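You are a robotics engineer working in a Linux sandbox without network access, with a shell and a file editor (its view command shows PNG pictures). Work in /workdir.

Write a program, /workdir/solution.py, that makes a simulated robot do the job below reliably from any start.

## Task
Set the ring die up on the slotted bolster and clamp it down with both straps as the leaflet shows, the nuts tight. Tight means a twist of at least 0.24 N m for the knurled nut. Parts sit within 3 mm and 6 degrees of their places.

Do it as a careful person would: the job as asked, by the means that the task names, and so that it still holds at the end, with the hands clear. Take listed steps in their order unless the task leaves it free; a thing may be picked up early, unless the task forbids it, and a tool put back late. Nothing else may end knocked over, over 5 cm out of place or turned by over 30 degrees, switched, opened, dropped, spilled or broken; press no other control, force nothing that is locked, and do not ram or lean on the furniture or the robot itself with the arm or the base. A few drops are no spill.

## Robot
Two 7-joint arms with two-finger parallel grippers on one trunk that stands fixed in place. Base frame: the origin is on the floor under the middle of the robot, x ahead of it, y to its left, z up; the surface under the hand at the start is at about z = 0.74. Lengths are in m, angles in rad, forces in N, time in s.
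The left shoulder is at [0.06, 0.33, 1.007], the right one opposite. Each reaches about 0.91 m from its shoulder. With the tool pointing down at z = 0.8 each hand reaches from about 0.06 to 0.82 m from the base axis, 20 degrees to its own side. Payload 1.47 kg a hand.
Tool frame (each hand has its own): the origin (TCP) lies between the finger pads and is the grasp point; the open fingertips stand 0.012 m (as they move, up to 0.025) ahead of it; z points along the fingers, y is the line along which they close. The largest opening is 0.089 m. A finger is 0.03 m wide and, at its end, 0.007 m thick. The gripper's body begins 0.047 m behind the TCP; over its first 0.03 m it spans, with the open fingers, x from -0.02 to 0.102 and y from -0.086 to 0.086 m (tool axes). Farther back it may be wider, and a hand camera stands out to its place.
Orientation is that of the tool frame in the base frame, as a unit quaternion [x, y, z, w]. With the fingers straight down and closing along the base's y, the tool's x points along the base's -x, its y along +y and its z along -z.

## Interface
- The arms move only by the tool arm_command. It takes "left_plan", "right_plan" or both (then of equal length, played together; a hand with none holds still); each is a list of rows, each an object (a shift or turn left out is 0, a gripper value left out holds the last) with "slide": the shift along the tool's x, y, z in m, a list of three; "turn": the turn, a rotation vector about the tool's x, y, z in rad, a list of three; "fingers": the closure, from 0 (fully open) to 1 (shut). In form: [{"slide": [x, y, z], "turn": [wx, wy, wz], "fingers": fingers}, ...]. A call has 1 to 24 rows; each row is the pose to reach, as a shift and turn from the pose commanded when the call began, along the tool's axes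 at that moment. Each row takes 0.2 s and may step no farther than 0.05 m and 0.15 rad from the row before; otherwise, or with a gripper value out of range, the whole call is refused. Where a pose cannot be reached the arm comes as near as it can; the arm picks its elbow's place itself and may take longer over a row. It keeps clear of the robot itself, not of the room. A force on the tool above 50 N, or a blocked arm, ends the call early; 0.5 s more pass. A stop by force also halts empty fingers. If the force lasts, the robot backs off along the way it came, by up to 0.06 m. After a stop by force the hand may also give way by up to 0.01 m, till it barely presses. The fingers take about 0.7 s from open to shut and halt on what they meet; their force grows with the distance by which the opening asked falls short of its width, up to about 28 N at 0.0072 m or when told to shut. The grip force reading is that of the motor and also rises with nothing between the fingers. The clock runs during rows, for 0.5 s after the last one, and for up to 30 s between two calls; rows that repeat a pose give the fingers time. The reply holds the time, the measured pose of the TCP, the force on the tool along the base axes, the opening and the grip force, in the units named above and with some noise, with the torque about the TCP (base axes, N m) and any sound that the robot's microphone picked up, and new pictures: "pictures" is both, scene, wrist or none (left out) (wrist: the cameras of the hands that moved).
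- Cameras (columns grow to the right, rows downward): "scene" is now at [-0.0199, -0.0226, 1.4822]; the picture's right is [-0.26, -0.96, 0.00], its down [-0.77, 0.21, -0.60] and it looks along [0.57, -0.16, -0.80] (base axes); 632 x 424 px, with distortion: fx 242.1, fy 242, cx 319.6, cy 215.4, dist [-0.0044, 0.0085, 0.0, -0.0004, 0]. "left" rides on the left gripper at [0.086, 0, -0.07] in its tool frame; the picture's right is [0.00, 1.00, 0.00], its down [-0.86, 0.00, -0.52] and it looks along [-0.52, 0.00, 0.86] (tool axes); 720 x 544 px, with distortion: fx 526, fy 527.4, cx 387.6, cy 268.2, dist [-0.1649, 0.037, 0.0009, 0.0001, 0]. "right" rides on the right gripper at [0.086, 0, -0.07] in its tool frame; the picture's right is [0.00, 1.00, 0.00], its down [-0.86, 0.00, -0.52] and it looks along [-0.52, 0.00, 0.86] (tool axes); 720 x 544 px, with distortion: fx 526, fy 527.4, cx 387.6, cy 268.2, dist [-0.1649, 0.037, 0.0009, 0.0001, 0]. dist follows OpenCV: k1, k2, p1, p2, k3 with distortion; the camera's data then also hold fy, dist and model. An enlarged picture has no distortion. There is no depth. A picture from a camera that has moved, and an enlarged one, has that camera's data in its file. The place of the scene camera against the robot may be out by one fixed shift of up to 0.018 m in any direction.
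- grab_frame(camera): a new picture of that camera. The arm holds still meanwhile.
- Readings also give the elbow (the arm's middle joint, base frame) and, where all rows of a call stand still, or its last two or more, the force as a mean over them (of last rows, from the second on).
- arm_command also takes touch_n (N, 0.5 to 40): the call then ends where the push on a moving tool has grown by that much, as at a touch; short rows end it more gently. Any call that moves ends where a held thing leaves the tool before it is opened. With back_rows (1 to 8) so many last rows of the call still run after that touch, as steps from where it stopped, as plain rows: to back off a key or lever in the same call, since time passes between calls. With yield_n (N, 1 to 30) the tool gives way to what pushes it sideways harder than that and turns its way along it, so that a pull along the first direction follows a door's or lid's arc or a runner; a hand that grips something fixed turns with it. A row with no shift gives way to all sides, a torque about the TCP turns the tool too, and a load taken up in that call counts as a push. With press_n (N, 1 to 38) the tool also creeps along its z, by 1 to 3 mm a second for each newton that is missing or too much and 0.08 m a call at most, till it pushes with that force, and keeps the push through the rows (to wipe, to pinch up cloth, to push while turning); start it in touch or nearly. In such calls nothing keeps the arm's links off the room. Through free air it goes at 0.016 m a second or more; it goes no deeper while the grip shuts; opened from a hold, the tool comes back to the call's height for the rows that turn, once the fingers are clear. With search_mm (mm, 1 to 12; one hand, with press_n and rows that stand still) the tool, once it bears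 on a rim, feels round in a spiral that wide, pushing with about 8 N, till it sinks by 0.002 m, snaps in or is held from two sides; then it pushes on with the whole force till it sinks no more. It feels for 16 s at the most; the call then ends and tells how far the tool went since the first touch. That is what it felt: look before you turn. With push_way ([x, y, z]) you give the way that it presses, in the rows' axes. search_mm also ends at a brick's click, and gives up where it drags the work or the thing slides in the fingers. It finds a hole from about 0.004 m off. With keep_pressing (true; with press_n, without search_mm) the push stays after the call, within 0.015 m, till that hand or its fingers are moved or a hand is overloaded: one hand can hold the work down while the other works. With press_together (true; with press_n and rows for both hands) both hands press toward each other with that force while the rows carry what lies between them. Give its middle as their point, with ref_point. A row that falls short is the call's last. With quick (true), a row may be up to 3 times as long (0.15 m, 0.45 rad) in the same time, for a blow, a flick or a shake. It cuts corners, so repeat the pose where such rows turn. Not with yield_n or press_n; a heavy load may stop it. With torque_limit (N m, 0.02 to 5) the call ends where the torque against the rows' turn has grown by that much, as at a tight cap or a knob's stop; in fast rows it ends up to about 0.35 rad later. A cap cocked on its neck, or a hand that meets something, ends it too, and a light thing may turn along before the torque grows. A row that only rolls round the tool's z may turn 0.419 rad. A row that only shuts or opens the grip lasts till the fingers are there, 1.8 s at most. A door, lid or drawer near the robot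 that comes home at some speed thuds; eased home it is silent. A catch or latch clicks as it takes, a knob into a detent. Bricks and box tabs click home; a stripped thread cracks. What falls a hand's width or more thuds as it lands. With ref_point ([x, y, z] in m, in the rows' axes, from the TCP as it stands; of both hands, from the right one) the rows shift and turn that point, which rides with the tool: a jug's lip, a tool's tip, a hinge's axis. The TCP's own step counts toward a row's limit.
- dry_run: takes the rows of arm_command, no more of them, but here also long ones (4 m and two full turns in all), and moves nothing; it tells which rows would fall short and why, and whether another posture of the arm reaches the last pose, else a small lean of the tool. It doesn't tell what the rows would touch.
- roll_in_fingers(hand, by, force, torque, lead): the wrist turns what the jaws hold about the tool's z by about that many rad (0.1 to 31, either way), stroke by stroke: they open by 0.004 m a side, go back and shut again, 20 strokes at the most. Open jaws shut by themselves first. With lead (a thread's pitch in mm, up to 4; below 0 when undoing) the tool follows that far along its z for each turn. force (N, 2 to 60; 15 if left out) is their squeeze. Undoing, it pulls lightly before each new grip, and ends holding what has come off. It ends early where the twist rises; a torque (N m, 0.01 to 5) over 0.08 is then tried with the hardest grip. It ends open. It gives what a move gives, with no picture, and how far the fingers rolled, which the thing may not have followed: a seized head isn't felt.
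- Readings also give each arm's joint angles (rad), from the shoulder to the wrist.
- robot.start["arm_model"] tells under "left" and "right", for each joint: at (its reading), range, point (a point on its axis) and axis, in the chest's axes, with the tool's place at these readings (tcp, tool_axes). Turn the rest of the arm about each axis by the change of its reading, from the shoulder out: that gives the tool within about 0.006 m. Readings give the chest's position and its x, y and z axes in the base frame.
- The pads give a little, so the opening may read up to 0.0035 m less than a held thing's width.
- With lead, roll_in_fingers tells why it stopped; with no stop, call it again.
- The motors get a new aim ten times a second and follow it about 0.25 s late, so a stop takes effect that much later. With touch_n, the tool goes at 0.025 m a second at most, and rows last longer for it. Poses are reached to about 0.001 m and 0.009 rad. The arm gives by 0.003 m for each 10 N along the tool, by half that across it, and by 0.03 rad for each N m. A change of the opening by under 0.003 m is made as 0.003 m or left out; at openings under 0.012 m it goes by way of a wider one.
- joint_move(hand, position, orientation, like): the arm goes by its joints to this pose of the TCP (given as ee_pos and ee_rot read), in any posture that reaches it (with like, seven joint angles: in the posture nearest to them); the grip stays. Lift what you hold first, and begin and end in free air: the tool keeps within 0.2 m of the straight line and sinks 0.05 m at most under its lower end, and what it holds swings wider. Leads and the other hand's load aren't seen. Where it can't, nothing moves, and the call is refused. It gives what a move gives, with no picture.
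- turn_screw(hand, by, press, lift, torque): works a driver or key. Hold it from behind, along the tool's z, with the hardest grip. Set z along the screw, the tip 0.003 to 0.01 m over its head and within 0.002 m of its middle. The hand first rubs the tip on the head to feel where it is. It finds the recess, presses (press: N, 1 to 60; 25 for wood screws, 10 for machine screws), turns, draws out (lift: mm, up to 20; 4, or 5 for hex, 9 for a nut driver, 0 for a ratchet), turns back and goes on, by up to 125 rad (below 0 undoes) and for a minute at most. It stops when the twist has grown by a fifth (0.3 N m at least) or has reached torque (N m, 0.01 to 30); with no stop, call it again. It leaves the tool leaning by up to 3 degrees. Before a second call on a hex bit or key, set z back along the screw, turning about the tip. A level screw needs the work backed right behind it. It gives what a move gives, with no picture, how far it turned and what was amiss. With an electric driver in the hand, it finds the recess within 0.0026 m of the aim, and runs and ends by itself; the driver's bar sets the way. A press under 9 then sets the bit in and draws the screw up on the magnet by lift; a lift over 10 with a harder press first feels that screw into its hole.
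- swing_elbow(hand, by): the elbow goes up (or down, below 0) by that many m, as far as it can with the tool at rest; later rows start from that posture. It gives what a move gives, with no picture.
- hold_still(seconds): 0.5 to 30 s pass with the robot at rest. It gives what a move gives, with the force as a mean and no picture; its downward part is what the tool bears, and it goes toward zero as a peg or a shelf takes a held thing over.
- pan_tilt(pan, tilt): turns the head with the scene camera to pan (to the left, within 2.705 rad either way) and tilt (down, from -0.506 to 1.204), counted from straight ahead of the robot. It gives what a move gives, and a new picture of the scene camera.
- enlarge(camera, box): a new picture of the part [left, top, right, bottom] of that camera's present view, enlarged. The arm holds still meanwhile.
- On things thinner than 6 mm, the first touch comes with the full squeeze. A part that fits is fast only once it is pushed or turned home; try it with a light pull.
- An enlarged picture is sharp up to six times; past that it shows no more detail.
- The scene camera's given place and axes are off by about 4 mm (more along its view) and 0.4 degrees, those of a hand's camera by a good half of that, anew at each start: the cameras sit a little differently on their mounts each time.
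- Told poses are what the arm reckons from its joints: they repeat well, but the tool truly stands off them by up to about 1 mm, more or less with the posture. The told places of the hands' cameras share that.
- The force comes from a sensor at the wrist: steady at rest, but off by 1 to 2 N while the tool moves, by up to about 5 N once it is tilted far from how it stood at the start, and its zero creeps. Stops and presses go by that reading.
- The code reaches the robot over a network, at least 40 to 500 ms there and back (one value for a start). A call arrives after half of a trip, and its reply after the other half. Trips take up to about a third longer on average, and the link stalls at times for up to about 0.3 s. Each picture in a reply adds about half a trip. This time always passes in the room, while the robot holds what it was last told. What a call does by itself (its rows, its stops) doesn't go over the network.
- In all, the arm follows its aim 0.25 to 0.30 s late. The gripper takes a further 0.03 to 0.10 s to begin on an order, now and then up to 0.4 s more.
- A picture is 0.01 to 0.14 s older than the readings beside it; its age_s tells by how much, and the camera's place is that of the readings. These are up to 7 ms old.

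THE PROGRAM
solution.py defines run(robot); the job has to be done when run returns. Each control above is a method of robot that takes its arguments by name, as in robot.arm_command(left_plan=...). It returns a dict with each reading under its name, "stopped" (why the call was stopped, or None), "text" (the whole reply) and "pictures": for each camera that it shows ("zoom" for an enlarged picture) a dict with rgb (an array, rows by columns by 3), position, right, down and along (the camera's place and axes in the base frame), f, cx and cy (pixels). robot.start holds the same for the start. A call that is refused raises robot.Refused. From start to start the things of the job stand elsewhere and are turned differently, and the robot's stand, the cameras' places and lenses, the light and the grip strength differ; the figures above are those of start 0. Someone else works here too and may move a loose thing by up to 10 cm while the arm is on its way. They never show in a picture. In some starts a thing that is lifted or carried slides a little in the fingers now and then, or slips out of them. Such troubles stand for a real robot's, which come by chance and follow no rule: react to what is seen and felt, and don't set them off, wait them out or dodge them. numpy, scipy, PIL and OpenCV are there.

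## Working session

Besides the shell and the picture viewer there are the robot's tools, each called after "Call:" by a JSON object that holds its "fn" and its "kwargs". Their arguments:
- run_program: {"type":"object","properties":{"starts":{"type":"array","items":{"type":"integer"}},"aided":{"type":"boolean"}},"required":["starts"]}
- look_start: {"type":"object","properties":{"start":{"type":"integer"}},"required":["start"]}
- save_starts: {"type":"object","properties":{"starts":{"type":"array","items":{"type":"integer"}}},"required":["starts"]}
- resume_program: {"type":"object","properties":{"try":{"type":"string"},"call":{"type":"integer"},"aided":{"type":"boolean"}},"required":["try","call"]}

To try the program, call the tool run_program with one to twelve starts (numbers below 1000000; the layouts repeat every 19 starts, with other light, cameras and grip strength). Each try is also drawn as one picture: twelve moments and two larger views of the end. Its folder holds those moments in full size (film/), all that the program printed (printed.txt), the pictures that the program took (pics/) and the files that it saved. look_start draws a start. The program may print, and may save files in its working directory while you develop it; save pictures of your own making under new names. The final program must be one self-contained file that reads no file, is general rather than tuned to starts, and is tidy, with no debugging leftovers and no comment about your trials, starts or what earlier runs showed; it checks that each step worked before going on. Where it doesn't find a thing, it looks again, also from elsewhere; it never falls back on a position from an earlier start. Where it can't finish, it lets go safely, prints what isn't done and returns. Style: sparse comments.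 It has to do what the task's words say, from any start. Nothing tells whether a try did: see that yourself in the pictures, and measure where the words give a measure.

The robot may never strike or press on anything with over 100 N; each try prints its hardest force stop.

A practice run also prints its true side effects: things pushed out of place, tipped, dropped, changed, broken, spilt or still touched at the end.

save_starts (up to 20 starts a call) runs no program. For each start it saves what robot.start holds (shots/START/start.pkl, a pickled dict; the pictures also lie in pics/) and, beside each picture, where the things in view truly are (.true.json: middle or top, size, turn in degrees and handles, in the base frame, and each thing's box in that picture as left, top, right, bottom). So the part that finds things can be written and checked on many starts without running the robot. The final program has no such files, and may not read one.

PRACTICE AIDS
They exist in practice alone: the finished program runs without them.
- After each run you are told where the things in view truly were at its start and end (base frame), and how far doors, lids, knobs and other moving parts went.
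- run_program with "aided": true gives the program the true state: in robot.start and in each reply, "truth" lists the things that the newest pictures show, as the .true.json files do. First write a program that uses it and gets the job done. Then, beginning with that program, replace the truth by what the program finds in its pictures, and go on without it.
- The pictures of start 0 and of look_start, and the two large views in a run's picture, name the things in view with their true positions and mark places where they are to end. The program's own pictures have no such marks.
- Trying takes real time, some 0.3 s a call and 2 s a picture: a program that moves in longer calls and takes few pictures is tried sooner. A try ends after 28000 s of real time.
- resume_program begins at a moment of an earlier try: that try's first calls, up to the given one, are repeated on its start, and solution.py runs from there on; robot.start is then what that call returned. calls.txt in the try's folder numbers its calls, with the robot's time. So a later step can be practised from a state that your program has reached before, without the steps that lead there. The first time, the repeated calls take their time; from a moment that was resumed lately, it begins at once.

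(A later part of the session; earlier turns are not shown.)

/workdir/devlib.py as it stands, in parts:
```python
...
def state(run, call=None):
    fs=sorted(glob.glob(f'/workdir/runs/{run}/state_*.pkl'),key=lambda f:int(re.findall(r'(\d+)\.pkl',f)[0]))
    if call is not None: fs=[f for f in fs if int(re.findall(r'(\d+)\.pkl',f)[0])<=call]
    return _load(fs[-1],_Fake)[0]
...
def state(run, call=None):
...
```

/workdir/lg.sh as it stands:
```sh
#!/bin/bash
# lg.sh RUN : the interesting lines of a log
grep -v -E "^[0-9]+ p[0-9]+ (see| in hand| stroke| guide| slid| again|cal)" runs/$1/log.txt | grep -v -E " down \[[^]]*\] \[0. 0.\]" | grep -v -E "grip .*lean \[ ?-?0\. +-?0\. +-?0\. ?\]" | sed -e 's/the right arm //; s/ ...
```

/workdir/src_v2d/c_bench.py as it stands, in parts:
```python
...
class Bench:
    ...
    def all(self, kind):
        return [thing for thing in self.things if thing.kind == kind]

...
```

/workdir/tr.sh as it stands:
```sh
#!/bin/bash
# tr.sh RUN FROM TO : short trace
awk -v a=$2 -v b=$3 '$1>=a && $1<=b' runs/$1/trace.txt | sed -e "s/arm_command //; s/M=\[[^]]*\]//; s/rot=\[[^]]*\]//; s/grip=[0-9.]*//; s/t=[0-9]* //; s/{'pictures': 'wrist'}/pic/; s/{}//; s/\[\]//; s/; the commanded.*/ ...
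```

```bash
cd /workdir; cat src/a_geom.py | sed -n 1,253p
```

```text
"""Set the ring die up on the slotted bolster and clamp it with both straps."""
from collections import namedtuple
from contextlib import contextmanager, suppress
from functools import cached_property
from itertools import product

import cv2
import numpy as np
from numpy.lib.stride_tricks import sliding_window_view
from scipy.spatial.transform import Rotation

MM = 1e-3
PI = np.pi


class Trouble(Exception):
    """A step that did not work."""
    weight = 1


class GraveTrouble(Trouble):
    """One that is not worth many more tries."""
    weight = 5


# ---------------------------------------------------------------- frames

def wrap(turn, period=2 * PI):
    return (turn + period / 2) % period - period / 2


def frame(position=(0, 0, 0), turn=(0, 0, 0)):
    T = np.eye(4)
    T[:3, :3] = cv2.Rodrigues(np.asarray(turn, float))[0]
    T[:3, 3] = position
    return T


def level(position, yaw=0.0):
    return frame(position, (0, 0, yaw))


def inverse(T):
    out = np.eye(4)
    out[:3, :3] = T[:3, :3].T
    out[:3, 3] = -T[:3, :3].T @ T[:3, 3]
    return out


def apply(T, points):
    return np.asarray(points, float) @ T[:3, :3].T + T[:3, 3]


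def turn_of(T):
    return Rotation.from_matrix(T[:3, :3]).as_rotvec()


def angle(T):
    return np.linalg.norm(turn_of(T))


def yaw_of(T):
    return np.arctan2(T[1, 0], T[0, 0])


def shifted(T, by):
    return frame(by) @ T


def raised(T, by):
    return shifted(T, (0, 0, by))


def apart(A, B):
    return np.linalg.norm(A[:2, 3] - B[:2, 3])


def alike(A, B, roughly=1):
    return np.linalg.norm((A - B)[:3, 3]) < 0.02 * roughly and angle(inverse(A) @ B) < 0.3 * roughly


def unit(v):
    return v / (np.linalg.norm(v, axis=-1, keepdims=True) + 1e-12)


# ---------------------------------------------------------------- shapes (given in mm, kept in m)

def oblong(length, width, corner=0.0, at=(0, 0)):
    a, b, c = length / 2, width / 2, corner
    half = [(a, c - b), (a, b - c), (a - c, b), (c - a, b)] if c else [(a, -b), (a, b)]
    return np.vstack([half, -np.array(half)]) + at


def circle(radius, at=(0, 0), stretch=0.0):
    turns = (np.arange(24) + 0.5) * PI / 12
    points = 1.006 * radius * np.c_[np.cos(turns), np.sin(turns)]
    points[:, 0] += stretch * np.sign(points[:, 0])
    return points + at


def sides(outline):
    ahead = np.roll(outline, -1, 0)
    along = unit(ahead - outline)
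    return zip(outline, ahead, np.c_[along[:, 1], -along[:, 0]])


class Shape:
    """Convex blocks and the edges that a camera sees of them."""

    def __init__(self, spacing=2.5, rough=0.0, contrast=0.1):
        self.spacing, self.rough, self.contrast = spacing, rough * MM, contrast
        self.edges = np.zeros((0, 13))  # point, tangent, the normals of the two faces that meet, chamfer
        self.blocks = []  # (corners, face normals, face offsets)
        self.barrels = []  # (radius, low, high) round the z axis

    def line(self, a, b, face, other, bevel=0.0):
        a, b = np.asarray(a, float), np.asarray(b, float)
        count = max(1, round(np.linalg.norm(b - a) / self.spacing))
        points = a + np.outer((np.arange(count) + 0.5) / count, b - a)
        rest = np.r_[unit(b - a), face, other, bevel * MM]
        self.edges = np.vstack([self.edges, np.c_[points * MM, np.tile(rest, (count, 1))]])

    def rim(self, outline, z, bevel=0.0, facing=1, wall=0):
        """A level outline; its wall looks outward (1), inward (-1) or does not count."""
        for a, b, n in sides(outline):
            self.line((*a, z), (*b, z), (0, 0, facing), (*(wall * n), 0), bevel)
        return self

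    def bore(self, outline, height, bevel):
        return self.rim(outline, height, bevel, 1, -1).rim(outline, 0, bevel, -1, -1)

    def block(self, outline, low, high):
        normals = np.array([(*n, 0) for _, _, n in sides(outline)] + [(0, 0, 1), (0, 0, -1)])
        corners = np.array([(*p, z) for p in outline for z in (low, high)]) * MM
        self.blocks.append((corners, normals, (corners @ normals.T).max(0)))
        return self

    def box(self, outline, height, bevel):
        """A prism whose upright edges count too."""
        faces = list(sides(outline))
        for (corner, _, n), (_, _, m) in zip(faces, np.roll(faces, 1, 0)):
            self.line((*corner, 1), (*corner, height - 1), (*n, 0), (*m, 0))
        return self.prism(outline, 0, height, bevel)

    def prism(self, outline, low, high, bevel, foot=None):
        self.rim(outline, high, bevel, 1, 1).rim(outline, low, bevel if foot is None else foot, -1, 1)
        return self.block(outline, low, high)

    def barrel(self, radius, low, high, bevel, foot=None):
        self.barrels.append((radius * MM, low * MM, (high - bevel) * MM))
        return self.prism(circle(radius), low, high, bevel, foot)

    @cached_property
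    def corners(self):
        return np.vstack([corners for corners, _, _ in self.blocks])

    @cached_property
    def cloud(self):
        """Points all over the surface."""
        found = [self.corners, self.edges[:, :3]]
        for corners, normals, offsets in self.blocks:
            steps = [np.linspace(a, b, int((b - a) / (1.6 * self.spacing * MM)) + 2)
                     for a, b in zip(corners.min(0), corners.max(0))]
            grid = np.stack(np.meshgrid(*steps), -1).reshape(-1, 3)
            found.append(grid[abs((grid @ normals.T - offsets).max(1) + MM) < 1.01 * MM])
        return np.vstack(found)

    def bottom(self, pose):
        return apply(pose, self.corners)[:, 2].min()

    def seen_from(self, eye):
        """Points and tangents of the edges that show from a place in the shape's own frame."""
        e = self.edges
        view = unit(eye - e[:, :3])
        first, second = (view * e[:, 6:9]).sum(1), (view * e[:, 9:12]).sum(1)
        # A chamfer shows by its middle where both faces show, else by its side on the outline.
        side = np.where(np.minimum(first, second) > 0.1, 0.5, (first + second > 0) == (first > second))[:, None]
        points = e[:, :3] - e[:, 12:] * (side * e[:, 6:9] + (1 - side) * e[:, 9:12])
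        found = [np.c_[points, e[:, 3:6]][np.maximum(first, second) > 0.15]]
        distance = np.hypot(eye[0], eye[1])
        for radius, low, high in self.barrels:
            z = np.arange(low + MM, high - 0.5 * MM, self.spacing * MM)
            if distance > max(1.5 * radius, 0.15 * abs(eye[2])):
                for sign in (1, -1):
                    turn = np.arctan2(eye[1], eye[0]) + sign * np.arccos(radius / distance)
                    rows = np.tile([radius * np.cos(turn), radius * np.sin(turn), 0, 0, 0, 1], (len(z), 1))
                    rows[:, 2] = z
                    found.append(rows)
        found = np.vstack(found)
        found = found[~self.hides(eye, found[:, :3], -1.3 * MM)]
        return found[:, :3], found[:, 3:]

    def hides(self, eye, points, margin):
        hidden = np.zeros(len(points), bool)
        for _, normals, offsets in self.blocks:
            room = offsets + margin - normals @ eye
            rate = (points - eye) @ normals.T + 1e-12
            enter = np.where(rate < 0, room / rate, 0).max(1)
            leave = np.where(rate > 0, room / rate, 1).min(1)
            hidden |= np.maximum(enter, 0) < np.minimum(leave, 1)
        return hidden


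TOP = 28  # the bolster's top over the bench
LINE = 9  # the set-up's middle line behind the bolster's middle
SLOT, POCKET, FLOOR, MOUTH = 72, 106, 8, -44
DOWELS = ((20, 19), (-20, -19))


def bolster_shape():
    shape = Shape(3.0).block(oblong(252, 110), 0, TOP)
    outline = [(126, 55), (-126, 55), (-126, -55)]
    for x in (-SLOT, SLOT):
        wall = [(11.4, -55), (11.4, -29), (5.4, -23), (5.4, 14.4)]
        outline += [(x - u, v) for u, v in wall] + [(x + u, v) for u, v in wall[::-1]]
    shape.rim(np.array(outline + [(126, -55)], float), TOP)
    for x in (-POCKET, POCKET):
        shape.rim(oblong(25.6, 37.6, at=(x, LINE)), TOP)
    for x, y in DOWELS:
        shape.block(circle(3, (x, y + LINE)), TOP, TOP + 12)
        shape.rim(circle(2.2, (x, y + LINE))[::2], TOP + 12)
    return shape


def holder_shape():
    shape = Shape().prism(oblong(84, 56, 1.5), 0, 18, 0.4).bore(circle(15.4), 18, 0.35)
    for at in DOWELS:
        shape.bore(circle(3.5, at)[::2], 18, 0.3)
    return shape


def heel_shape():
    """What shows of it are the painted faces, which end at bare chamfers."""
    shape, half = Shape(2.0).block(oblong(24, 36), 0, 21), np.array([12, 18, 10.5])
    for face, side in product(np.r_[np.eye(3), -np.eye(3)], repeat=2):
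        if (along := np.cross(face, side) * (half - 2)).any():
            middle = (0, 0, 10.5) + face * half + side * (half - 0.8)
            shape.line(middle - along, middle + along, face, (0, 0, 0))
    return shape


SHAPES = {
    'bolster': bolster_shape(),
    'bolt': Shape(2.0).box(oblong(22, 22, 2), 9, 0.8).barrel(5, 9, 72, 1.1, 0),
    'holder': holder_shape(),
    'die': Shape(contrast=0.05).barrel(15, 0, 28, 1.2, 0.6).bore(circle(5.6), 28, 0.7),
    'heel': heel_shape(),
    'strap': Shape().prism(oblong(84, 30, 5), 0, 12, 0.7).bore(circle(5.5, stretch=1.5), 12, 0.7),
    'washer': Shape().barrel(13, 0, 8, 0.5).bore(circle(5.4), 8, 0.4),
    'nut': Shape(rough=0.5).barrel(10.3, 0, 6, 0, 0.2).barrel(16.5, 6, 18, 0.2).bore(circle(5.2), 18, 0.25),
}
HEIGHT = {kind: shape.corners[:, 2].max() for kind, shape in SHAPES.items()}
SYMMETRY = {'bolster': 2 * PI, 'bolt': PI / 2, 'holder': PI, 'heel': PI, 'strap': PI, 'die': 0, 'washer': 0, 'nut': 0}
```

```bash
cd /workdir; cat src/b_cam.py; sed -n 1,150p src/c_bench.py
```

```text
# ---------------------------------------------------------------- pictures

# how far a fit may shift and turn a thing
ON_BENCH = (0.05, 0.05, 1.5 * MM, 0, 0, 0.5)
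ANY_WAY = (0.02, 0.02, 0.02, 0.3, 0.3, 0.3)


def tip_depth(gap):
    """How far the fingertips stand ahead of the TCP: the fingers swing on links."""
    return np.sqrt(0.055 ** 2 - (gap / 2 - 0.009) ** 2) - 0.030


def finger_shape(gap):
    shape, tip, inner = Shape(), tip_depth(gap) / MM, gap / MM / 2
    for sign in (1, -1):
        shape.block(oblong(32, 8, at=(0, sign * (inner + 4))), tip - 9, tip)
        shape.block(oblong(32, 14, at=(0, sign * (inner + 7))), tip - 50, tip - 8)
        shape.block(oblong(20, 45, at=(0, sign * (inner + 24))), tip - 80, tip - 42)
    return shape


class View:
    """A hand camera's picture, with the place from which it was taken."""

    def __init__(self, picture, tool, gap, mount=np.eye(4)):
        self.told = frame(picture['position'])
        axes = np.array([picture['right'], picture['down'], picture['along']], float).T
        self.told[:3, :3] = Rotation.from_matrix(axes).as_matrix()
        self.pose = self.told @ mount
        self.focal = np.array([picture['f'], picture.get('fy', picture['f'])])
        self.centre = np.array([picture['cx'], picture['cy']])
        self.dist = np.asarray(picture.get('dist', np.zeros(5)), float)
        self.tool = tool
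        self.fingers = finger_shape(gap), tool
        rgb = cv2.GaussianBlur(np.asarray(picture['rgb'], np.float32), (0, 0), 0.7)
        self.size = np.array(rgb.shape[1::-1])
        self.image = np.log(rgb + 12)

    @property
    def eye(self):
        return self.pose[:3, 3]

    def project(self, points, pose=None):
        q = apply(inverse(self.pose if pose is None else pose), points)
        depth = np.maximum(q[..., 2], 1e-3)
        x, y = q[..., 0] / depth, q[..., 1] / depth
        r2 = np.minimum(x * x + y * y, 2.0)
        k1, k2, p1, p2, k3 = self.dist
        gain = 1 + r2 * (k1 + r2 * (k2 + r2 * k3))
        u = x * gain + 2 * p1 * x * y + p2 * (r2 + 2 * x * x)
        v = y * gain + 2 * p2 * x * y + p1 * (r2 + 2 * y * y)
        return np.stack([u, v], -1) * self.focal + self.centre

    def spot(self, pixel, z):
        """The point at height z that lies behind a pixel."""
        ray = cv2.undistortPoints(((pixel - self.centre) / self.focal).reshape(1, 1, 2), np.eye(3), self.dist)
        ray = self.pose[:3, :3] @ np.append(ray, 1)
        return self.eye + ray * (z - self.eye[2]) / ray[2]

    def inside(self, pixels, border=3):
        return ((pixels > border) & (pixels < self.size - 1 - border)).all(-1)

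    def overlooks(self, points):
        """Whether it sees the points steeply enough to tell where they lie."""
        return unit(self.eye - points)[..., 2] > 0.45

    def sample(self, pixels, image=None):
        pixels = pixels.astype(np.float32)
        return cv2.remap(self.image if image is None else image, pixels[..., 0], pixels[..., 1],
                         cv2.INTER_LINEAR, borderMode=cv2.BORDER_REPLICATE)

    def shows(self, points, covers=()):
        clear = self.inside(self.project(points))
        for shape, pose in (self.fingers, *covers):
            back = inverse(pose)
            clear &= ~shape.hides(apply(back, self.eye), apply(back, points), 0.7 * MM)
        return clear

    def cover_mask(self, covers, grow=3):
        mask = np.zeros(self.size[::-1], np.uint8)
        for shape, pose in covers:
            for corners, _, _ in shape.blocks:
                steps = np.linspace(0, 1, 4)[:, None, None]
                points = np.vstack([corners + steps * (np.roll(corners, k, 0) - corners) for k in (1, 2)])
                points = apply(pose, points.reshape(-1, 3))
                points = points[apply(inverse(self.pose), points)[:, 2] > 0.01]
                if len(points):
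                    hull = cv2.convexHull(np.clip(self.project(points), -3000, 3000).astype(np.int32))
                    cv2.fillConvexPoly(mask, hull, 1)
        return cv2.dilate(mask, np.ones((2 * grow + 1,) * 2, np.uint8)) > 0

    def directions(self, zoom):
        """The picture's edges at that zoom as complex numbers, with their angles doubled."""
        small = cv2.resize(self.image, None, fx=zoom, fy=zoom, interpolation=cv2.INTER_AREA)
        small = cv2.GaussianBlur(small, (0, 0), 0.6)
        slope = (cv2.Sobel(small, cv2.CV_32F, 1, 0) + 1j * cv2.Sobel(small, cv2.CV_32F, 0, 1)) / 8
        field = (slope ** 2).sum(2)
        field /= abs(field) + 0.035 ** 2
        hidden = cv2.resize(self.cover_mask([self.fingers]).astype(np.uint8), field.shape[::-1]) > 0
        return np.where(hidden, 0, field).astype(np.complex64)

    def scale(self, point):
        """Pixels for each metre at that point."""
        return self.focal[0] / max(apply(inverse(self.pose), point)[2], 0.02)

    def trace(self, shape, pose, reach, covers=()):
        """For each edge point in sight: the nearest step in the picture, across the edge."""
        points, tangents = shape.seen_from(apply(inverse(pose), self.eye))
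        keep = self.shows(apply(pose, points), covers)
        total = max(len(points), 1)
        points, tangents = points[keep], tangents[keep]
        if not len(points):
            return Trace(points, np.zeros((0, 2)), np.zeros((0, 2)), np.zeros(0), np.zeros(0), 0.0)
        pixels = self.project(apply(pose, points))
        along = unit(self.project(apply(pose, points + 1e-4 * tangents)) - pixels)
        across = np.c_[-along[:, 1], along[:, 0]]
        steps = np.arange(-np.ceil(reach) - 1.5, np.ceil(reach) + 1.6, 0.5)
        strips = [self.sample((pixels + t * along)[:, None] + steps[:, None] * across[:, None]) for t in (-1, 0, 1)]
        profile = sum(strips) / 3
        slope = np.linalg.norm(profile[:, 4:] - profile[:, :-4], axis=2)
        slope_along = np.linalg.norm(strips[2] - strips[0], axis=2)[:, 2:-2]
        steps = steps[2:-2]
        peak = np.zeros(slope.shape, bool)
        peak[:, 1:-1] = (slope[:, 1:-1] >= slope[:, :-2]) & (slope[:, 1:-1] > slope[:, 2:])
        merit = np.clip(slope - slope_along, 0, None)
        merit = peak * merit ** 2 / (merit ** 2 + shape.contrast ** 2)
        best = (merit * slope ** 0.3 * np.exp(-0.5 * (steps / reach) ** 2)).argmax(1).clip(1, len(steps) - 2)
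        rows = np.arange(len(best))
        a, b, c = (slope[rows, best + k] for k in (-1, 0, 1))
        offset = steps[best] + np.clip(0.25 * (a - c) / (a - 2 * b + c - 1e-9), -0.5, 0.5)
        return Trace(points, pixels + offset[:, None] * across, across, offset, merit[rows, best], len(points) / total)


class Trace:
    def __init__(self, points, pixels, across, offset, weight, share):
        self.points, self.pixels, self.across = points, pixels, across
        self.offset, self.weight, self.share = offset, weight, share

    def miss(self, view, pose, camera=None):
        return ((view.project(apply(pose, self.points), camera) - self.pixels) * self.across).sum(1)

    def support(self, slack):
        if not len(self.weight):
            return 0.0
        return np.mean(np.minimum(1.5 * self.weight, 1) * np.exp(-0.5 * (self.offset / slack) ** 2))


def robust_step(miss, x, weight, spread, slack):
    """One reweighted Gauss-Newton step; spread is how far each unknown may stray from zero."""
    now = miss(x)
    free = np.flatnonzero(spread)
    J = np.array([(miss(x + 1e-5 * np.eye(len(x))[k]) - now) / 1e-5 for k in free]).T
    w = weight / (1 + (now / slack) ** 2) ** 2
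    prior = 1 / spread[free] ** 2
    x = x.copy()
    x[free] -= np.linalg.solve((J.T * w) @ J + np.diag(prior), (J.T * w) @ now + prior * x[free])
    return x


def agreement(views, shape, pose, covers=(), play=0.5 * MM):
    """The part of a shape's edges in sight that the pictures show, and how many whole sights of it they add up to."""
    found = share = 1e-9
    for view in views:
        slack = max((play + shape.rough / 2) * view.scale(pose[:3, 3]), 0.9)
        trace = view.trace(shape, pose, 2 * slack, covers)
        found, share = found + trace.share * trace.support(slack), share + trace.share
    return found / (share + 1e-3), share


def fit(views, shape, pose, spread, reach=3 * MM, covers=(), axes=np.eye(4)):
    """Shift and turn a shape (along the given axes) till its edges lie on the pictures'; gives the agreement too."""
    pivot = axes.copy()
    pivot[:3, 3] = apply(pose, shape.corners.mean(0))
    local = inverse(pivot) @ pose
    scale = np.mean([view.scale(pivot[:3, 3]) for view in views])
    x, spread = np.zeros(6), np.asarray(spread, float)

    def moved(v):
        return pivot @ frame(v[:3], v[3:]) @ local

    def miss(v):
        return np.concatenate([trace.miss(view, moved(v)) for trace, view in zip(traces, views)])

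    for pixels in np.geomspace(max(reach * scale, 2.5), max((0.6 * MM + shape.rough) * scale, 1.5), 4):
        traces = [view.trace(shape, moved(x), pixels, covers) for view in views]
        weight = np.concatenate([trace.weight for trace in traces])
        if len(weight) < 8:
            return pose, 0.0, 0.0
        for _ in range(2):
            x = robust_step(miss, x, weight, spread, 0.7 * pixels)
    return moved(x), *agreement(views, shape, moved(x), covers)


def fit_bolster(view, pose, covers=()):
    """From several starts, as its slots and pockets give many like edges side by side."""
    fits = [fit([view], SHAPES['bolster'], pose @ frame((x, 0, 0)), ON_BENCH, 6 * MM, covers) for x in (-0.01, 0, 0.01)]
    return max(fits, key=lambda result: result[1])


def calibrate(views, pose, shift, rise):
    """The camera's true seat on the hand and the bolster's pose, from views of it from several sides."""
    spread = np.r_[1.3 * MM, 1.3 * MM, 3 * MM, [0.003] * 3, shift, shift, rise, 0.002, 0.002, 5 * shift,
                   [0.4 * MM] * 3 * len(views)]
    x = np.zeros(len(spread))

    def unpack(v):
        mount = frame(v[:3], v[3:6])
        cameras = [shifted(view.told @ mount, by) for view, by in zip(views, v[12:].reshape(-1, 3))]
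        return mount, pose @ frame(v[6:9], v[9:12]), cameras

    def miss(v):
        _, bolster, cameras = unpack(v)
        return np.concatenate([t.miss(view, bolster, c) for t, view, c in zip(traces, views, cameras)])

    traces = [view.trace(SHAPES['bolster'], fit_bolster(view, pose)[0], 2.5) for view in views]
    for slack in (40, 20, 10, 5):
        x = robust_step(miss, x, np.concatenate([t.weight for t in traces]), spread, slack)
    for reach in (7, 4, 2.5, 1.5):
        mount, bolster, cameras = unpack(x)
        for view, camera in zip(views, cameras):
            view.pose = camera
        traces = [view.trace(SHAPES['bolster'], bolster, reach) for view in views]
        for _ in range(2):
            x = robust_step(miss, x, np.concatenate([t.weight for t in traces]), spread, 0.7 * reach)
    mount, bolster, _ = unpack(x)
    for view in views:
        view.pose = view.told @ mount
    return mount, level(bolster[:3, 3], yaw_of(bolster)), np.mean([t.support(1.0) for t in traces])


# ---------------------------------------------------------------- what stands on the bench

COUNT = {'bolster': 1, 'bolt': 2, 'holder': 1, 'die': 1, 'heel': 2, 'strap': 2, 'washer': 2, 'nut': 2}
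GUIDE = {'die': 'holder', 'strap': 'bolt', 'washer': 'bolt', 'nut': 'bolt'}  # what a thing goes into or over
WARM = ('holder', 'heel', 'nut')
LEAFLET_WIDTH, LEAFLET_LENGTH, LEAFLET_LEAN = 420, 327, 0.63
CELL = 3 * MM
GRID = np.stack(np.meshgrid(np.arange(0.12, 1.05, CELL), np.arange(-0.75, 0.55, CELL), indexing='ij'), -1)
TILE = 40


def resting(kind, turn):
    """A thing turned so, with its middle over the origin and its lowest corner level with it."""
    pose = frame(turn=turn)
    corners = apply(pose, SHAPES[kind].corners)
    return shifted(pose, -np.append(corners.mean(0)[:2], corners[:, 2].min()))


def attitudes(kind, tilts):
    axes = [(0, 1, 0), (1, 0, 0)] if SYMMETRY[kind] == PI else [(0, 1, 0)]
    turns = [tilt * np.array(axis) for tilt in tilts for axis in axes[:1 if tilt == PI else 2]]
    return [np.eye(4)] + [resting(kind, turn) for turn in turns]


# how far things are tilted when they lie fallen on the bench, and when they lean on something
FALLEN = {'bolt': [PI / 2 + 0.095], 'die': [PI / 2], 'nut': [PI / 2, PI], 'heel': [PI / 2], 'holder': [PI]}
LOOK_ALIKE = {'nut': PI, 'heel': PI / 2, 'holder': PI}  # turned over by that much, they look much the same
UNLIKE_ENDS = ('bolt', 'holder', 'nut')
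LEANING = {kind: [0.4, 0.8, 1.2, PI / 2] + [2, 2.5, PI] * (kind in UNLIKE_ENDS) for kind in COUNT}


class Thing:
    def __init__(self, kind, pose, views=(), score=0.0):
        self.kind, self.shape, self.pose = kind, SHAPES[kind], pose
        self.views, self.score = list(views), score  # the pictures that gave the pose, and how well
        self.seated = False

    @property
    def body(self):
        return self.shape, self.pose

    @property
    def middle(self):
        return apply(self.pose, (0, 0, HEIGHT[self.kind] / 2))

    @property
    def loose(self):
        return not self.seated and self.kind != 'bolster'

    @property
    def upright(self):
        return self.pose[2, 2] > 0.99


class Colours:
    """A view's pixels sorted into the blue bench top, grey steel, and warm brass and paint."""

    def __init__(self, view, blue):
        image = cv2.GaussianBlur(view.image, (0, 0), 1.0)
        chroma = image[..., 2] - image[..., 0]
        fingers = view.cover_mask([view.fingers], 6)
        if blue is None:
            blue = np.percentile(chroma[~fingers], 80)
        like = abs(chroma - blue) < 0.12
        self.blue = np.median(chroma[like]) if like.mean() > 0.1 else blue
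        self.warmth = self.blue - chroma
        self.green = image[..., 1] - (image[..., 0] + image[..., 2]) / 2
        self.light = image.mean(2)
        self.bare = (self.warmth < 0.17) & ~fingers
        self.warm = (self.warmth > 0.62) & ~fingers
        self.grey = ~self.bare & ~self.warm & ~fingers

    def like(self, kind):
        return self.warm if kind in WARM else self.grey

    def suit(self, kind, mask):
        if not mask.any():
            return False
        if kind not in WARM:
            return self.grey[mask].mean() > 0.4 and self.warm[mask].mean() < 0.4
        warm = mask & self.warm
        glare = self.light[mask] > 5.35
        return (self.warm[mask] | glare).mean() > 0.55 and warm.sum() > 0.05 * mask.sum() and \
            (np.median(self.green[warm]) < 0.11) == (kind == 'heel')


def candidates(view, kind, rest, z, wanted, most):
    """The poses near the wanted pixels at which the outline of a thing, resting so on level z, best lies on edges."""
    shape = SHAPES[kind]
    corners = apply(rest, shape.corners)
    middle = corners.mean(0)
    size = max(np.linalg.norm(np.ptp(corners[:, :2], axis=0)), 0.055)
    zoom = min(1.0, 65 / size / view.scale(view.spot(view.centre, z)))
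    pad = 4 * TILE
    windows = sliding_window_view(np.pad(view.directions(zoom), pad), (TILE, TILE))[..., ::2, ::2]
    period = SYMMETRY[kind] if abs(rest[2, 2]) > 0.99 else 2 * PI
    yaws = np.arange(0, max(period, 0.01) - 0.001, PI / 30)
    step, matches, best = TILE / zoom, [], []
    for u, v in product(np.arange(0, view.size[0], step), np.arange(0, view.size[1], step)):
        centre = np.array([u, v]) + step / 2
        (left, top), (right, bottom) = np.clip([centre - 0.75 * step, centre + 0.75 * step], 0, None).astype(int)
        if wanted[top:bottom, left:right].mean() < 0.03:
            continue
        place = view.spot(centre, z + middle[2])
        found = []
        for yaw in yaws:
            pose = level(place, yaw) @ shifted(rest, -middle)
            points, tangents = shape.seen_from(apply(inverse(pose), view.eye))
            keep = slice(None, None, len(points) // 90 + 1)
            pixels, ahead = view.project(apply(pose, [points[keep], points[keep] + MM * tangents[keep]]))
            across = -(unit(ahead - pixels) @ (1, 1j)) ** 2
            at = np.clip(np.round((pixels + 0.5) * zoom - 0.5).astype(int) + pad - TILE // 2,
                         0, np.array(windows.shape[1::-1]) - 1)
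            score = (across.conj().astype(np.complex64)[:, None, None] * windows[at[:, 1], at[:, 0]]).real.mean(0)
            found.append((score.max(), np.unravel_index(score.argmax(), score.shape), pose))
        score, (row, column), pose = max(found, key=lambda match: match[0])
        if score > 0.27:
            moved = view.spot(centre + (2 * np.array([column, row]) - TILE // 2) / zoom, place[2])
            matches.append((score, shifted(pose, moved - place)))
    for _, pose in sorted(matches, key=lambda match: -match[0]):
        if all(apart(pose, other) > 0.008 for other in best):
            best.append(pose)
    return best[:most]


class Bench:
    def __init__(self, bolster=None):
        self.z = bolster.pose[2, 3] if bolster else 0.74
        self.things = [bolster] if bolster else []
        self.boards = []  # the leaflet, as a shape and its pose
        self.blue = None
        self.doubtful = []  # matches too weak to be trusted while there is more to look at
        self.lost = []  # where things were last known that are not there any more
        self.awkward = []  # hand poses that have failed
        self.ground = np.zeros(GRID.shape[:2], np.int8)  # 1 bare, -1 taken, 0 not seen
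        self.once_bare = self.ground > 0
        self.beyond = self.ground < 0  # past the bench's edges

    def all(self, kind):
        return [thing for thing in self.things if thing.kind == kind]

    @property
    def bolster(self):
        return self.all('bolster')[0]

    def missing(self):
        return [kind for kind, count in COUNT.items() if len(self.all(kind)) < count]
```

```bash
cd /workdir; export OMP_NUM_THREADS=1 OPENBLAS_NUM_THREADS=1; cat /tmp/ed.py; python3 - <<'E'
from devlib import *
for s in (200,201,202,205,206,211):
    j=state(f'032_start{s}',60)
    print(s,[np.round(t.middle*1e3).tolist() for t in j.bench.all('nut')])
E
for r in 201 202 206; do echo "== $r"; ./lg.sh 032_start$r 130 | grep -B6 -A8 TROUBLE | head -90; done
```

```text
def sub(path, old, new, count=1):
    s=open(path).read()
    assert s.count(old)>=1 and (count!=1 or s.count(old)==1), (path, old, s.count(old))
    open(path,'w').write(s.replace(old,new))
def between(path, start, end, new):
    s=open(path).read(); a=s.index(start); b=s.index(end,a)
    open(path,'w').write(s[:a]+new+s[b:])
A,B,C,D,E=('/workdir/src/'+f for f in ('a_geom.py','b_cam.py','c_bench.py','d_arm.py','e_job.py'))
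200 [[612.0, -423.0, 750.0], [611.0, -422.0, 750.0]]
201 [[480.0, -252.0, 750.0], [705.0, 154.0, 750.0]]
202 [[541.0, -309.0, 749.0], [331.0, 3.0, 749.0]]
205 [[525.0, -480.0, 749.0], [525.0, -479.0, 749.0]]
206 [[449.0, -485.0, 749.0], [448.0, -484.0, 749.0]]
211 [[456.0, -309.0, 749.0], [456.0, -308.0, 749.0]]
== 201
37 p10 sits bolt [-1.1 0.6 0. ] [0. 0. 2.9] 0.88
52 p14 sits bolt [-0.2 0.6 0. ] [0. 0. 3.] 0.83
65 p18 sits holder [0.2 0.5 0. ] [ 0. 0. -0.2] 0.82
75 p21 wring [ 0.3 0.1 -3.2] [ 0.4 -0.3 -1.4]
79 p22 sits die [-0.8 1.2 0. ] [0. 0. 0.] 0.78
92 p26 sits heel [-0.1 0.4 0. ] [ 0. 0. -0.3] 0.87
97 p27 TROUBLE the heel is not between the fingers
102 p28 lost heel [ 415.9 -151.4 740.5]
102 p28 TROUBLE the heel does not lie as it did
106 p29 found heel [ 490.8 -167.6 751. ] [ 0. 0. 10.] 0.75
119 p33 sits heel [0.4 0.6 0. ] [ 0. 0. -0.] 0.77
133 p37 sits strap [-0.1 0.9 0. ] [ 0. 0. -0.1] 0.80
147 p41 sits strap [1.2 0.7 0. ] [0. 0. 0.] 0.81
160 p45 sits washer [-0.8 1. 0. ] [0. 0. 0.] 0.88
173 p49 sits washer [-0.2 1. 0. ] [0. 0. 0.] 0.88
225 p53 sits nut [ 0.1 -0.1 0. ] [0. 0. 0.] 0.94
225 p53 relay nut left 6.00
== 202
134 p38 sits strap [0.2 0.3 0. ] [0. 0. 0.] 0.81
147 p42 sits washer [-0.8 1.1 0. ] [0. 0. 0.] 0.93
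147 p42 relay washer left 6.00
163 p45 put down [ 1. -0.1 0.1] lean [-0. -0. -0.] -0.47
180 p50 sits washer [-0.4 1.1 0. ] [0. 0. 0.] 0.88
232 p54 sits nut [-0.1 0.3 0. ] [0. 0. 0.] 0.89
240 p57 TROUBLE the nut is not held as it should be
245 p58 put down [0.1 0.4 0. ] lean [ 0. 0. -0.] 0.27
302 p63 sits nut [-0.2 0.5 0. ] [0. 0. 0.] 0.88
306 p65 sits die [ 0.8 0.8 -0.8] [ 0.5 -2.8 -0. ] 0.66
306 p65 sits strap [ 0.2 0.4 -1. ] [ 1.1 -0.4 0.2] 0.77
306 p65 sits strap [-0.2 -0.2 -0.9] [ 1.3 -0.9 -0.7] 0.85
306 p65 sits nut [-0.1 0.5 -0.4] [ 0.1 -0.5 -0. ] 0.89
306 p65 sits nut [-0.2 -0.1 -0.8] [-0.6 0.4 0. ] 0.89
306 p65 DONE
== 206
91 p21 wring [ 0.1 -0.3 -3.8] [ 0.7 0.3 -1.3]
92 p21 down [ 0.6 0.1 13.4] [-0.4 -0.8] [-0.7 0.9 0.2] 28.80
94 p21 wring [ 0.1 -0.1 -2. ] [-0.2 0.4 -0.3]
95 p21 wring [ 0.2 0.5 -2.8] [1.2 0.3 1.4]
96 p21 wring [ 0.5 -0.1 -4.3] [ 1.2 0.9 -1.5]
97 p21 down [ 0.2 -0.5 13.5] [-0.7 -0.8] [1.2 0.2 0.4] 28.80
98 p21 TROUBLE the die did not go in
103 p22 put down [-0.2 0. 2.5] lean [-0. -0. -0.] -1.44
106 p23 lost die [ 335.9 -120. 740.4]
106 p23 found die [ 340.8 -128.9 754.4] [ 0. 0. 10.] 0.71
118 p26 wring [-0.2 0.1 -3. ] [ 0.6 0.5 -1.4]
119 p26 wring [-0.2 -0.3 -3.6] [-0.1 0.3 -1.7]
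123 p27 sits die [-0.4 -0.9 0. ] [0. 0. 0.] 0.84
137 p31 sits heel [-0.1 -0.6 0. ] [0. 0. 0.1] 0.86
150 p35 sits heel [-1. 0.4 0. ] [ 0. 0. -0.] 0.87
158 p38 TROUBLE the strap is not held as it should be
163 p39 put down [0.4 0.3 4.3] lean [-0. 0. 0.] 0.02
173 p41 TROUBLE the strap is not between the fingers
189 p45 sits strap [0.3 1.1 0. ] [0. 0. 0.1] 0.83
191 p46 lost strap [ 570.2 -317.7 740.4]
191 p46 found strap [ 531.7 -263.1 746.4] [ 0. 0. 10.] 0.76
191 p46 TROUBLE the strap does not lie as it did
193 p46 relay strap right 2.50
202 p48 put down [-0.3 -0.1 0.2] lean [ 0. 0. -0.] -1.55
219 p53 sits strap [-0.5 0.3 0. ] [0. 0. 0.1] 0.81
232 p57 sits washer [0.7 0.5 0. ] [0. 0. 0.] 0.92
245 p61 sits washer [-1. 0.5 0. ] [0. 0. 0.] 0.93
247 p62 lost nut [ 448.5 -484.2 740.4]
247 p62 TROUBLE the nut does not lie as it did
268 p69 found nut [292.3 -52.6 749.4] [ 0. 0. 10.] 0.86
320 p73 sits nut [0.1 0.1 0. ] [0. 0. 0.] 0.90
372 p77 sits nut [0.1 0.2 0. ] [0. 0. 0.] 0.87
379 p80 sits die [-0.6 -0. -0.8] [-0.3 0.9 -0. ] 0.73
379 p80 sits strap [ 0.7 0.3 -0.4] [ 2.1 -0.2 0.1] 0.80
379 p80 sits strap [-0.6 0.1 -0.2] [ 1.7 -0.5 0.2] 0.85
379 p80 sits nut [-0.4 -0.1 -0.4] [ 0.4 -0.3 -0. ] 0.88
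379 p80 sits nut [-0. -0.1 -0.2] [ 0.1 0.2 -0. ] 0.90
```

```bash
cd /workdir; awk '$1>=67 && $1<=124' runs/032_start206/log.txt | cut -c1-130; ./tr.sh 032_start206 70 98 150; awk '$1>=232 && $1<=256' runs/032_start202/log.txt | cut -c1-130;  awk '$1>=150 && $1<=190' runs/032_start206/log.txt | cut -c1-130
```

```text
67 p18  sits holder [-0.4 -0.1  0. ] [0.  0.  0.3] 0.83
69 p19 see die [-0.4  0.4  0. ]  0.76
72 p19 grip die room 6.00 gap 29.70 lean [0. 0. 0.] -1.08
73 p20  in hand [-0.  -0.1] -0.01 0.72 29.70
75 p21  in hand [-0.3 -0.2] 0.03 0.72 29.70
75 p21  guide [-0.3  8.9 28. ] 0.90
77 p21  wring [ 0.4  0.4 -1.6] [-0.6  0.6  1.7]
78 p21  wring [ 0.3  0.6 -2.4] [1.5 1.1 2.5]
79 p21  wring [-0.6  0.2 -3.3] [-0.9  0.5  0. ]
80 p21  down [ 0.2  2.1 13.4] [0. 0.] [-0.5  1.8 -1.7] 28.80
82 p21  wring [ 0.6 -0.8 -2. ] [-0.2  0.4 -1. ]
83 p21  wring [ 0.6 -0.4 -1.5] [1.  1.1 3.8]
84 p21  wring [ 0.  -0.6 -2.9] [-1.1  0.7  3. ]
85 p21  wring [ 1.   0.5 -2.3] [1.2 2.7 3.2]
86 p21  wring [-0.2 -0.  -3.6] [-0.5  1.2  2.5]
87 p21  down [ 0.5 -0.3 13.6] [-0.1 -1.1] [-0.3  1.1  0.6] 28.80
89 p21  wring [ 0.6  0.1 -2.4] [ 0.2  0.5 -1.2]
90 p21  wring [ 0.5  0.6 -2.6] [ 0.3  0.9 -0.4]
91 p21  wring [ 0.1 -0.3 -3.8] [ 0.7  0.3 -1.3]
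92 p21  down [ 0.6  0.1 13.4] [-0.4 -0.8] [-0.7  0.9  0.2] 28.80
94 p21  wring [ 0.1 -0.1 -2. ] [-0.2  0.4 -0.3]
95 p21  wring [ 0.2  0.5 -2.8] [1.2 0.3 1.4]
96 p21  wring [ 0.5 -0.1 -4.3] [ 1.2  0.9 -1.5]
97 p21  down [ 0.2 -0.5 13.5] [-0.7 -0.8] [1.2 0.2 0.4] 28.80
98 p21 TROUBLE the die did not go in
103 p22 put down [-0.2  0.   2.5] lean [-0. -0. -0.] -1.44
106 p23 see die [-0.5  0.5  0. ]  0.32
106 p23 lost die [ 335.9 -120.   740.4]
106 p23 found die [ 340.8 -128.9  754.4] [ 0.  0. 10.] 0.71
110 p24 see die [ 0.1 -0.3  0. ]  0.82
113 p24 grip die room 6.00 gap 30.00 lean [0. 0. 0.] -1.54
114 p25  in hand [-0.1 -0.2] -0.01 0.78 30.00
116 p26  in hand [-0.1 -0.1] -0.03 0.70 30.00
116 p26  guide [ 0.3  8.5 28. ] 0.91
118 p26  wring [-0.2  0.1 -3. ] [ 0.6  0.5 -1.4]
119 p26  wring [-0.2 -0.3 -3.6] [-0.1  0.3 -1.7]
120 p26  down [0.3 0.6 0. ] [0. 0.] [-0.3  0.5  0.1] 30.00
123 p27  sits die [-0.4 -0.9  0. ] [0. 0. 0.] 0.84
70 p19 right pos=[308.9 58.1 850.4] F=[-0.3, 0.2, -0.1] q=[ 0.3 0.18 0.71 2.24 -0.17 0.77 -0.96] gap=41.7 
71 p19 right {'touch_n': 6} pos=[309.2 58.4 784.6] F=[-0.7, 0.3, -0.3] q=[ 0.37 0.34 0.62 2.27 -0.35 0.61 -0.83] gap=41.7 
72 p19 right pos=[309.1 58.1 784.4] F=[-0.4, -0.1, 0.0] q=[ 0.37 0.34 0.62 2.27 -0.35 0.61 -0.83] gap=29.7 
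73 p20 right pic pos=[309.1 58.1 784.4] F=[-0.5, 0.0, -0.1] q=[ 0.37 0.34 0.62 2.27 -0.35 0.61 -0.83] gap=29.7 
74 p20 right pos=[ 475.7 -150.5 879.3] F=[-0.3, 0.0, -1.4] q=[-0. 0.07 0.42 2.24 -0.04 0.85 -0.61] gap=29.7 
75 p21 right pic pos=[ 475.7 -150.4 879.3] F=[-0.4, 0.3, -1.5] q=[-0. 0.07 0.42 2.24 -0.04 0.85 -0.61] gap=29.7 
76 p21 right pos=[ 497.7 -109.8 834.9] F=[0.1, 0.2, -1.1] q=[ 0.06 0.27 0.42 2.14 -0.16 0.76 -0.47] gap=29.7 
77 p21 right pos=[ 498.2 -110.1 828.8] F=[-0.6, 0.6, 1.7] q=[ 0.07 0.28 0.41 2.14 -0.17 0.74 -0.46] gap=29.7 
78 p21 right pos=[ 498.1 -109.9 828. ] F=[1.5, 1.1, 2.5] q=[ 0.13 0.28 0.35 2.14 -0.15 0.74 -0.08] gap=29.1 
79 p21 right pos=[ 497.2 -110.3 827.1] F=[-0.9, 0.5, 0.0] q=[ 0.01 0.29 0.46 2.14 -0.19 0.75 -0.85] gap=29.1 
80 p21 right {'touch_n': 4.5} pos=[ 498. -108.4 825.8] F=[-0.5, 1.8, -1.7] q=[ 0.03 0.3 0.45 2.14 -0.18 0.74 -0.77] gap=28.8 stopped in row 4 : the fo
81 p21 right pos=[ 498.4 -112.4 834.6] F=[-0.4, 0.6, -1.2] q=[ 0.07 0.27 0.4 2.14 -0.16 0.76 -0.46] gap=28.8 
82 p21 right pos=[ 498.4 -112.4 828.4] F=[-0.2, 0.4, -1.0] q=[ 0.07 0.28 0.4 2.14 -0.16 0.74 -0.47] gap=28.8 
83 p21 right pos=[ 498.4 -112. 828.9] F=[1.0, 1.1, 3.8] q=[ 0.12 0.27 0.35 2.14 -0.13 0.74 -0.08] gap=28.8 
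84 p21 right pos=[ 497.8 -112.2 827.5] F=[-1.1, 0.7, 3.0] q=[ 0.02 0.29 0.45 2.14 -0.19 0.76 -0.85] gap=28.8 
85 p21 right pos=[ 498.8 -111.1 828.1] F=[1.2, 2.7, 3.2] q=[ 0.13 0.27 0.34 2.14 -0.13 0.74 -0.09] gap=28.8 
86 p21 right pos=[ 497.6 -111.6 826.8] F=[-0.5, 1.2, 2.5] q=[ 0.03 0.29 0.44 2.14 -0.19 0.74 -0.84] gap=28.8 
87 p21 right {'touch_n': 4.5} pos=[ 498.3 -110.8 826. ] F=[-0.3, 1.1, 0.6] q=[ 0.04 0.29 0.44 2.14 -0.18 0.74 -0.79] gap=28.8 stopped in row 4 : the f
88 p21 right pos=[ 497.7 -111.2 834.9] F=[-0.4, 0.3, -1.3] q=[ 0.08 0.26 0.39 2.14 -0.15 0.76 -0.48] gap=28.8 
89 p21 right pos=[ 498. -111.2 828. ] F=[0.2, 0.5, -1.2] q=[ 0.08 0.28 0.39 2.15 -0.16 0.74 -0.47] gap=28.8 
90 p21 right pos=[ 497.9 -110.7 827.8] F=[0.3, 0.9, -0.4] q=[ 0.14 0.28 0.34 2.14 -0.13 0.74 -0.09] gap=28.8 
91 p21 right pos=[ 497.5 -111.6 826.6] F=[0.7, 0.3, -1.3] q=[ 0.04 0.29 0.44 2.14 -0.19 0.74 -0.85] gap=28.8 
92 p21 right {'touch_n': 4.5} pos=[ 498.4 -110.4 825.8] F=[-0.7, 0.9, 0.2] q=[ 0.05 0.29 0.43 2.14 -0.19 0.74 -0.77] gap=28.8 stopped in row 4 : the f
93 p21 right pos=[ 497.3 -111.8 834.6] F=[-0.2, 0.3, -1.4] q=[ 0.09 0.26 0.39 2.14 -0.15 0.76 -0.47] gap=28.8 
94 p21 right pos=[ 497.2 -111.4 828.4] F=[-0.2, 0.4, -0.3] q=[ 0.08 0.28 0.39 2.15 -0.15 0.74 -0.48] gap=28.8 
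95 p21 right pos=[ 497.3 -110.8 827.6] F=[1.2, 0.3, 1.4] q=[ 0.14 0.27 0.33 2.15 -0.13 0.73 -0.09] gap=28.8 
96 p21 right pos=[ 497.6 -111.4 826.1] F=[1.2, 0.9, -1.5] q=[ 0.04 0.29 0.44 2.15 -0.18 0.74 -0.86] gap=28.8 
97 p21 right {'touch_n': 4.5} pos=[ 498. -111. 825.9] F=[1.2, 0.2, 0.4] q=[ 0.05 0.29 0.43 2.15 -0.18 0.73 -0.79] gap=28.8 stopped in row 3 : the forc
98 p21 right pos=[ 496. -110.8 834.6] F=[-0.1, 0.2, -1.3] q=[ 0.09 0.26 0.39 2.14 -0.14 0.76 -0.47] gap=28.8 
232 p54  sits nut [-0.1  0.3  0. ] [0. 0. 0.] 0.89
234 p55 see nut [-0.5  0.1  0. ]  0.93
237 p55 grip nut room 6.00 gap 34.00 lean [0. 0. 0.] 0.38
238 p56  in hand [0.2 0.6] -0.70 0.85 34.00
240 p57  in hand [ 1.3 -0.3] -0.57 0.82 34.00
240 p57 TROUBLE the nut is not held as it should be
245 p58 put down [0.1 0.4 0. ] lean [ 0.  0. -0.] 0.27
248 p59 see nut [ 0.2 -0.3  0. ]  0.89
252 p60 see nut [-0.3  0.   0. ]  0.93
255 p60 grip nut room 6.00 gap 34.00 lean [0. 0. 0.] 0.32
256 p61  in hand [0.6 0.2] -0.40 0.86 34.00
150 p35  sits heel [-1.   0.4  0. ] [ 0.  0. -0.] 0.87
152 p36 see strap [ 0.3 -0.2  0. ]  0.88
155 p36 grip strap room 6.00 gap 30.00 lean [0. 0. 0.] -1.26
156 p37  in hand [ 0.  -0.2] -0.79 0.76 30.00
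158 p38  in hand [ 1.5 -0.6] 0.56 0.42 30.00
158 p38 TROUBLE the strap is not held as it should be
163 p39 put down [0.4 0.3 4.3] lean [-0.  0.  0.] 0.02
166 p40 see strap [0.6 0.5 0. ]  0.88
170 p41 see strap [-0.9 -0.3  0. ]  0.87
173 p41 grip strap room 6.00 gap 0.00 lean [0. 0. 0.] 0.03
173 p41 TROUBLE the strap is not between the fingers
177 p42 see strap [ 0.2 -0.5  0. ]  0.93
180 p42 grip strap room 6.00 gap 30.00 lean [0. 0. 0.] -1.00
181 p43  in hand [ 0.3 -0.1] -0.11 0.68 30.00
183 p44  in hand [-0.6 -0.2] 1.71 0.75 30.00
183 p44  guide [72.2  9.3  8. ] 0.71
186 p44  down [ 0.6 -0.4 -0.1] [0. 0.] [-0.2  0.5 -2.5] 30.00
189 p45  sits strap [0.3 1.1 0. ] [0.  0.  0.1] 0.83
```

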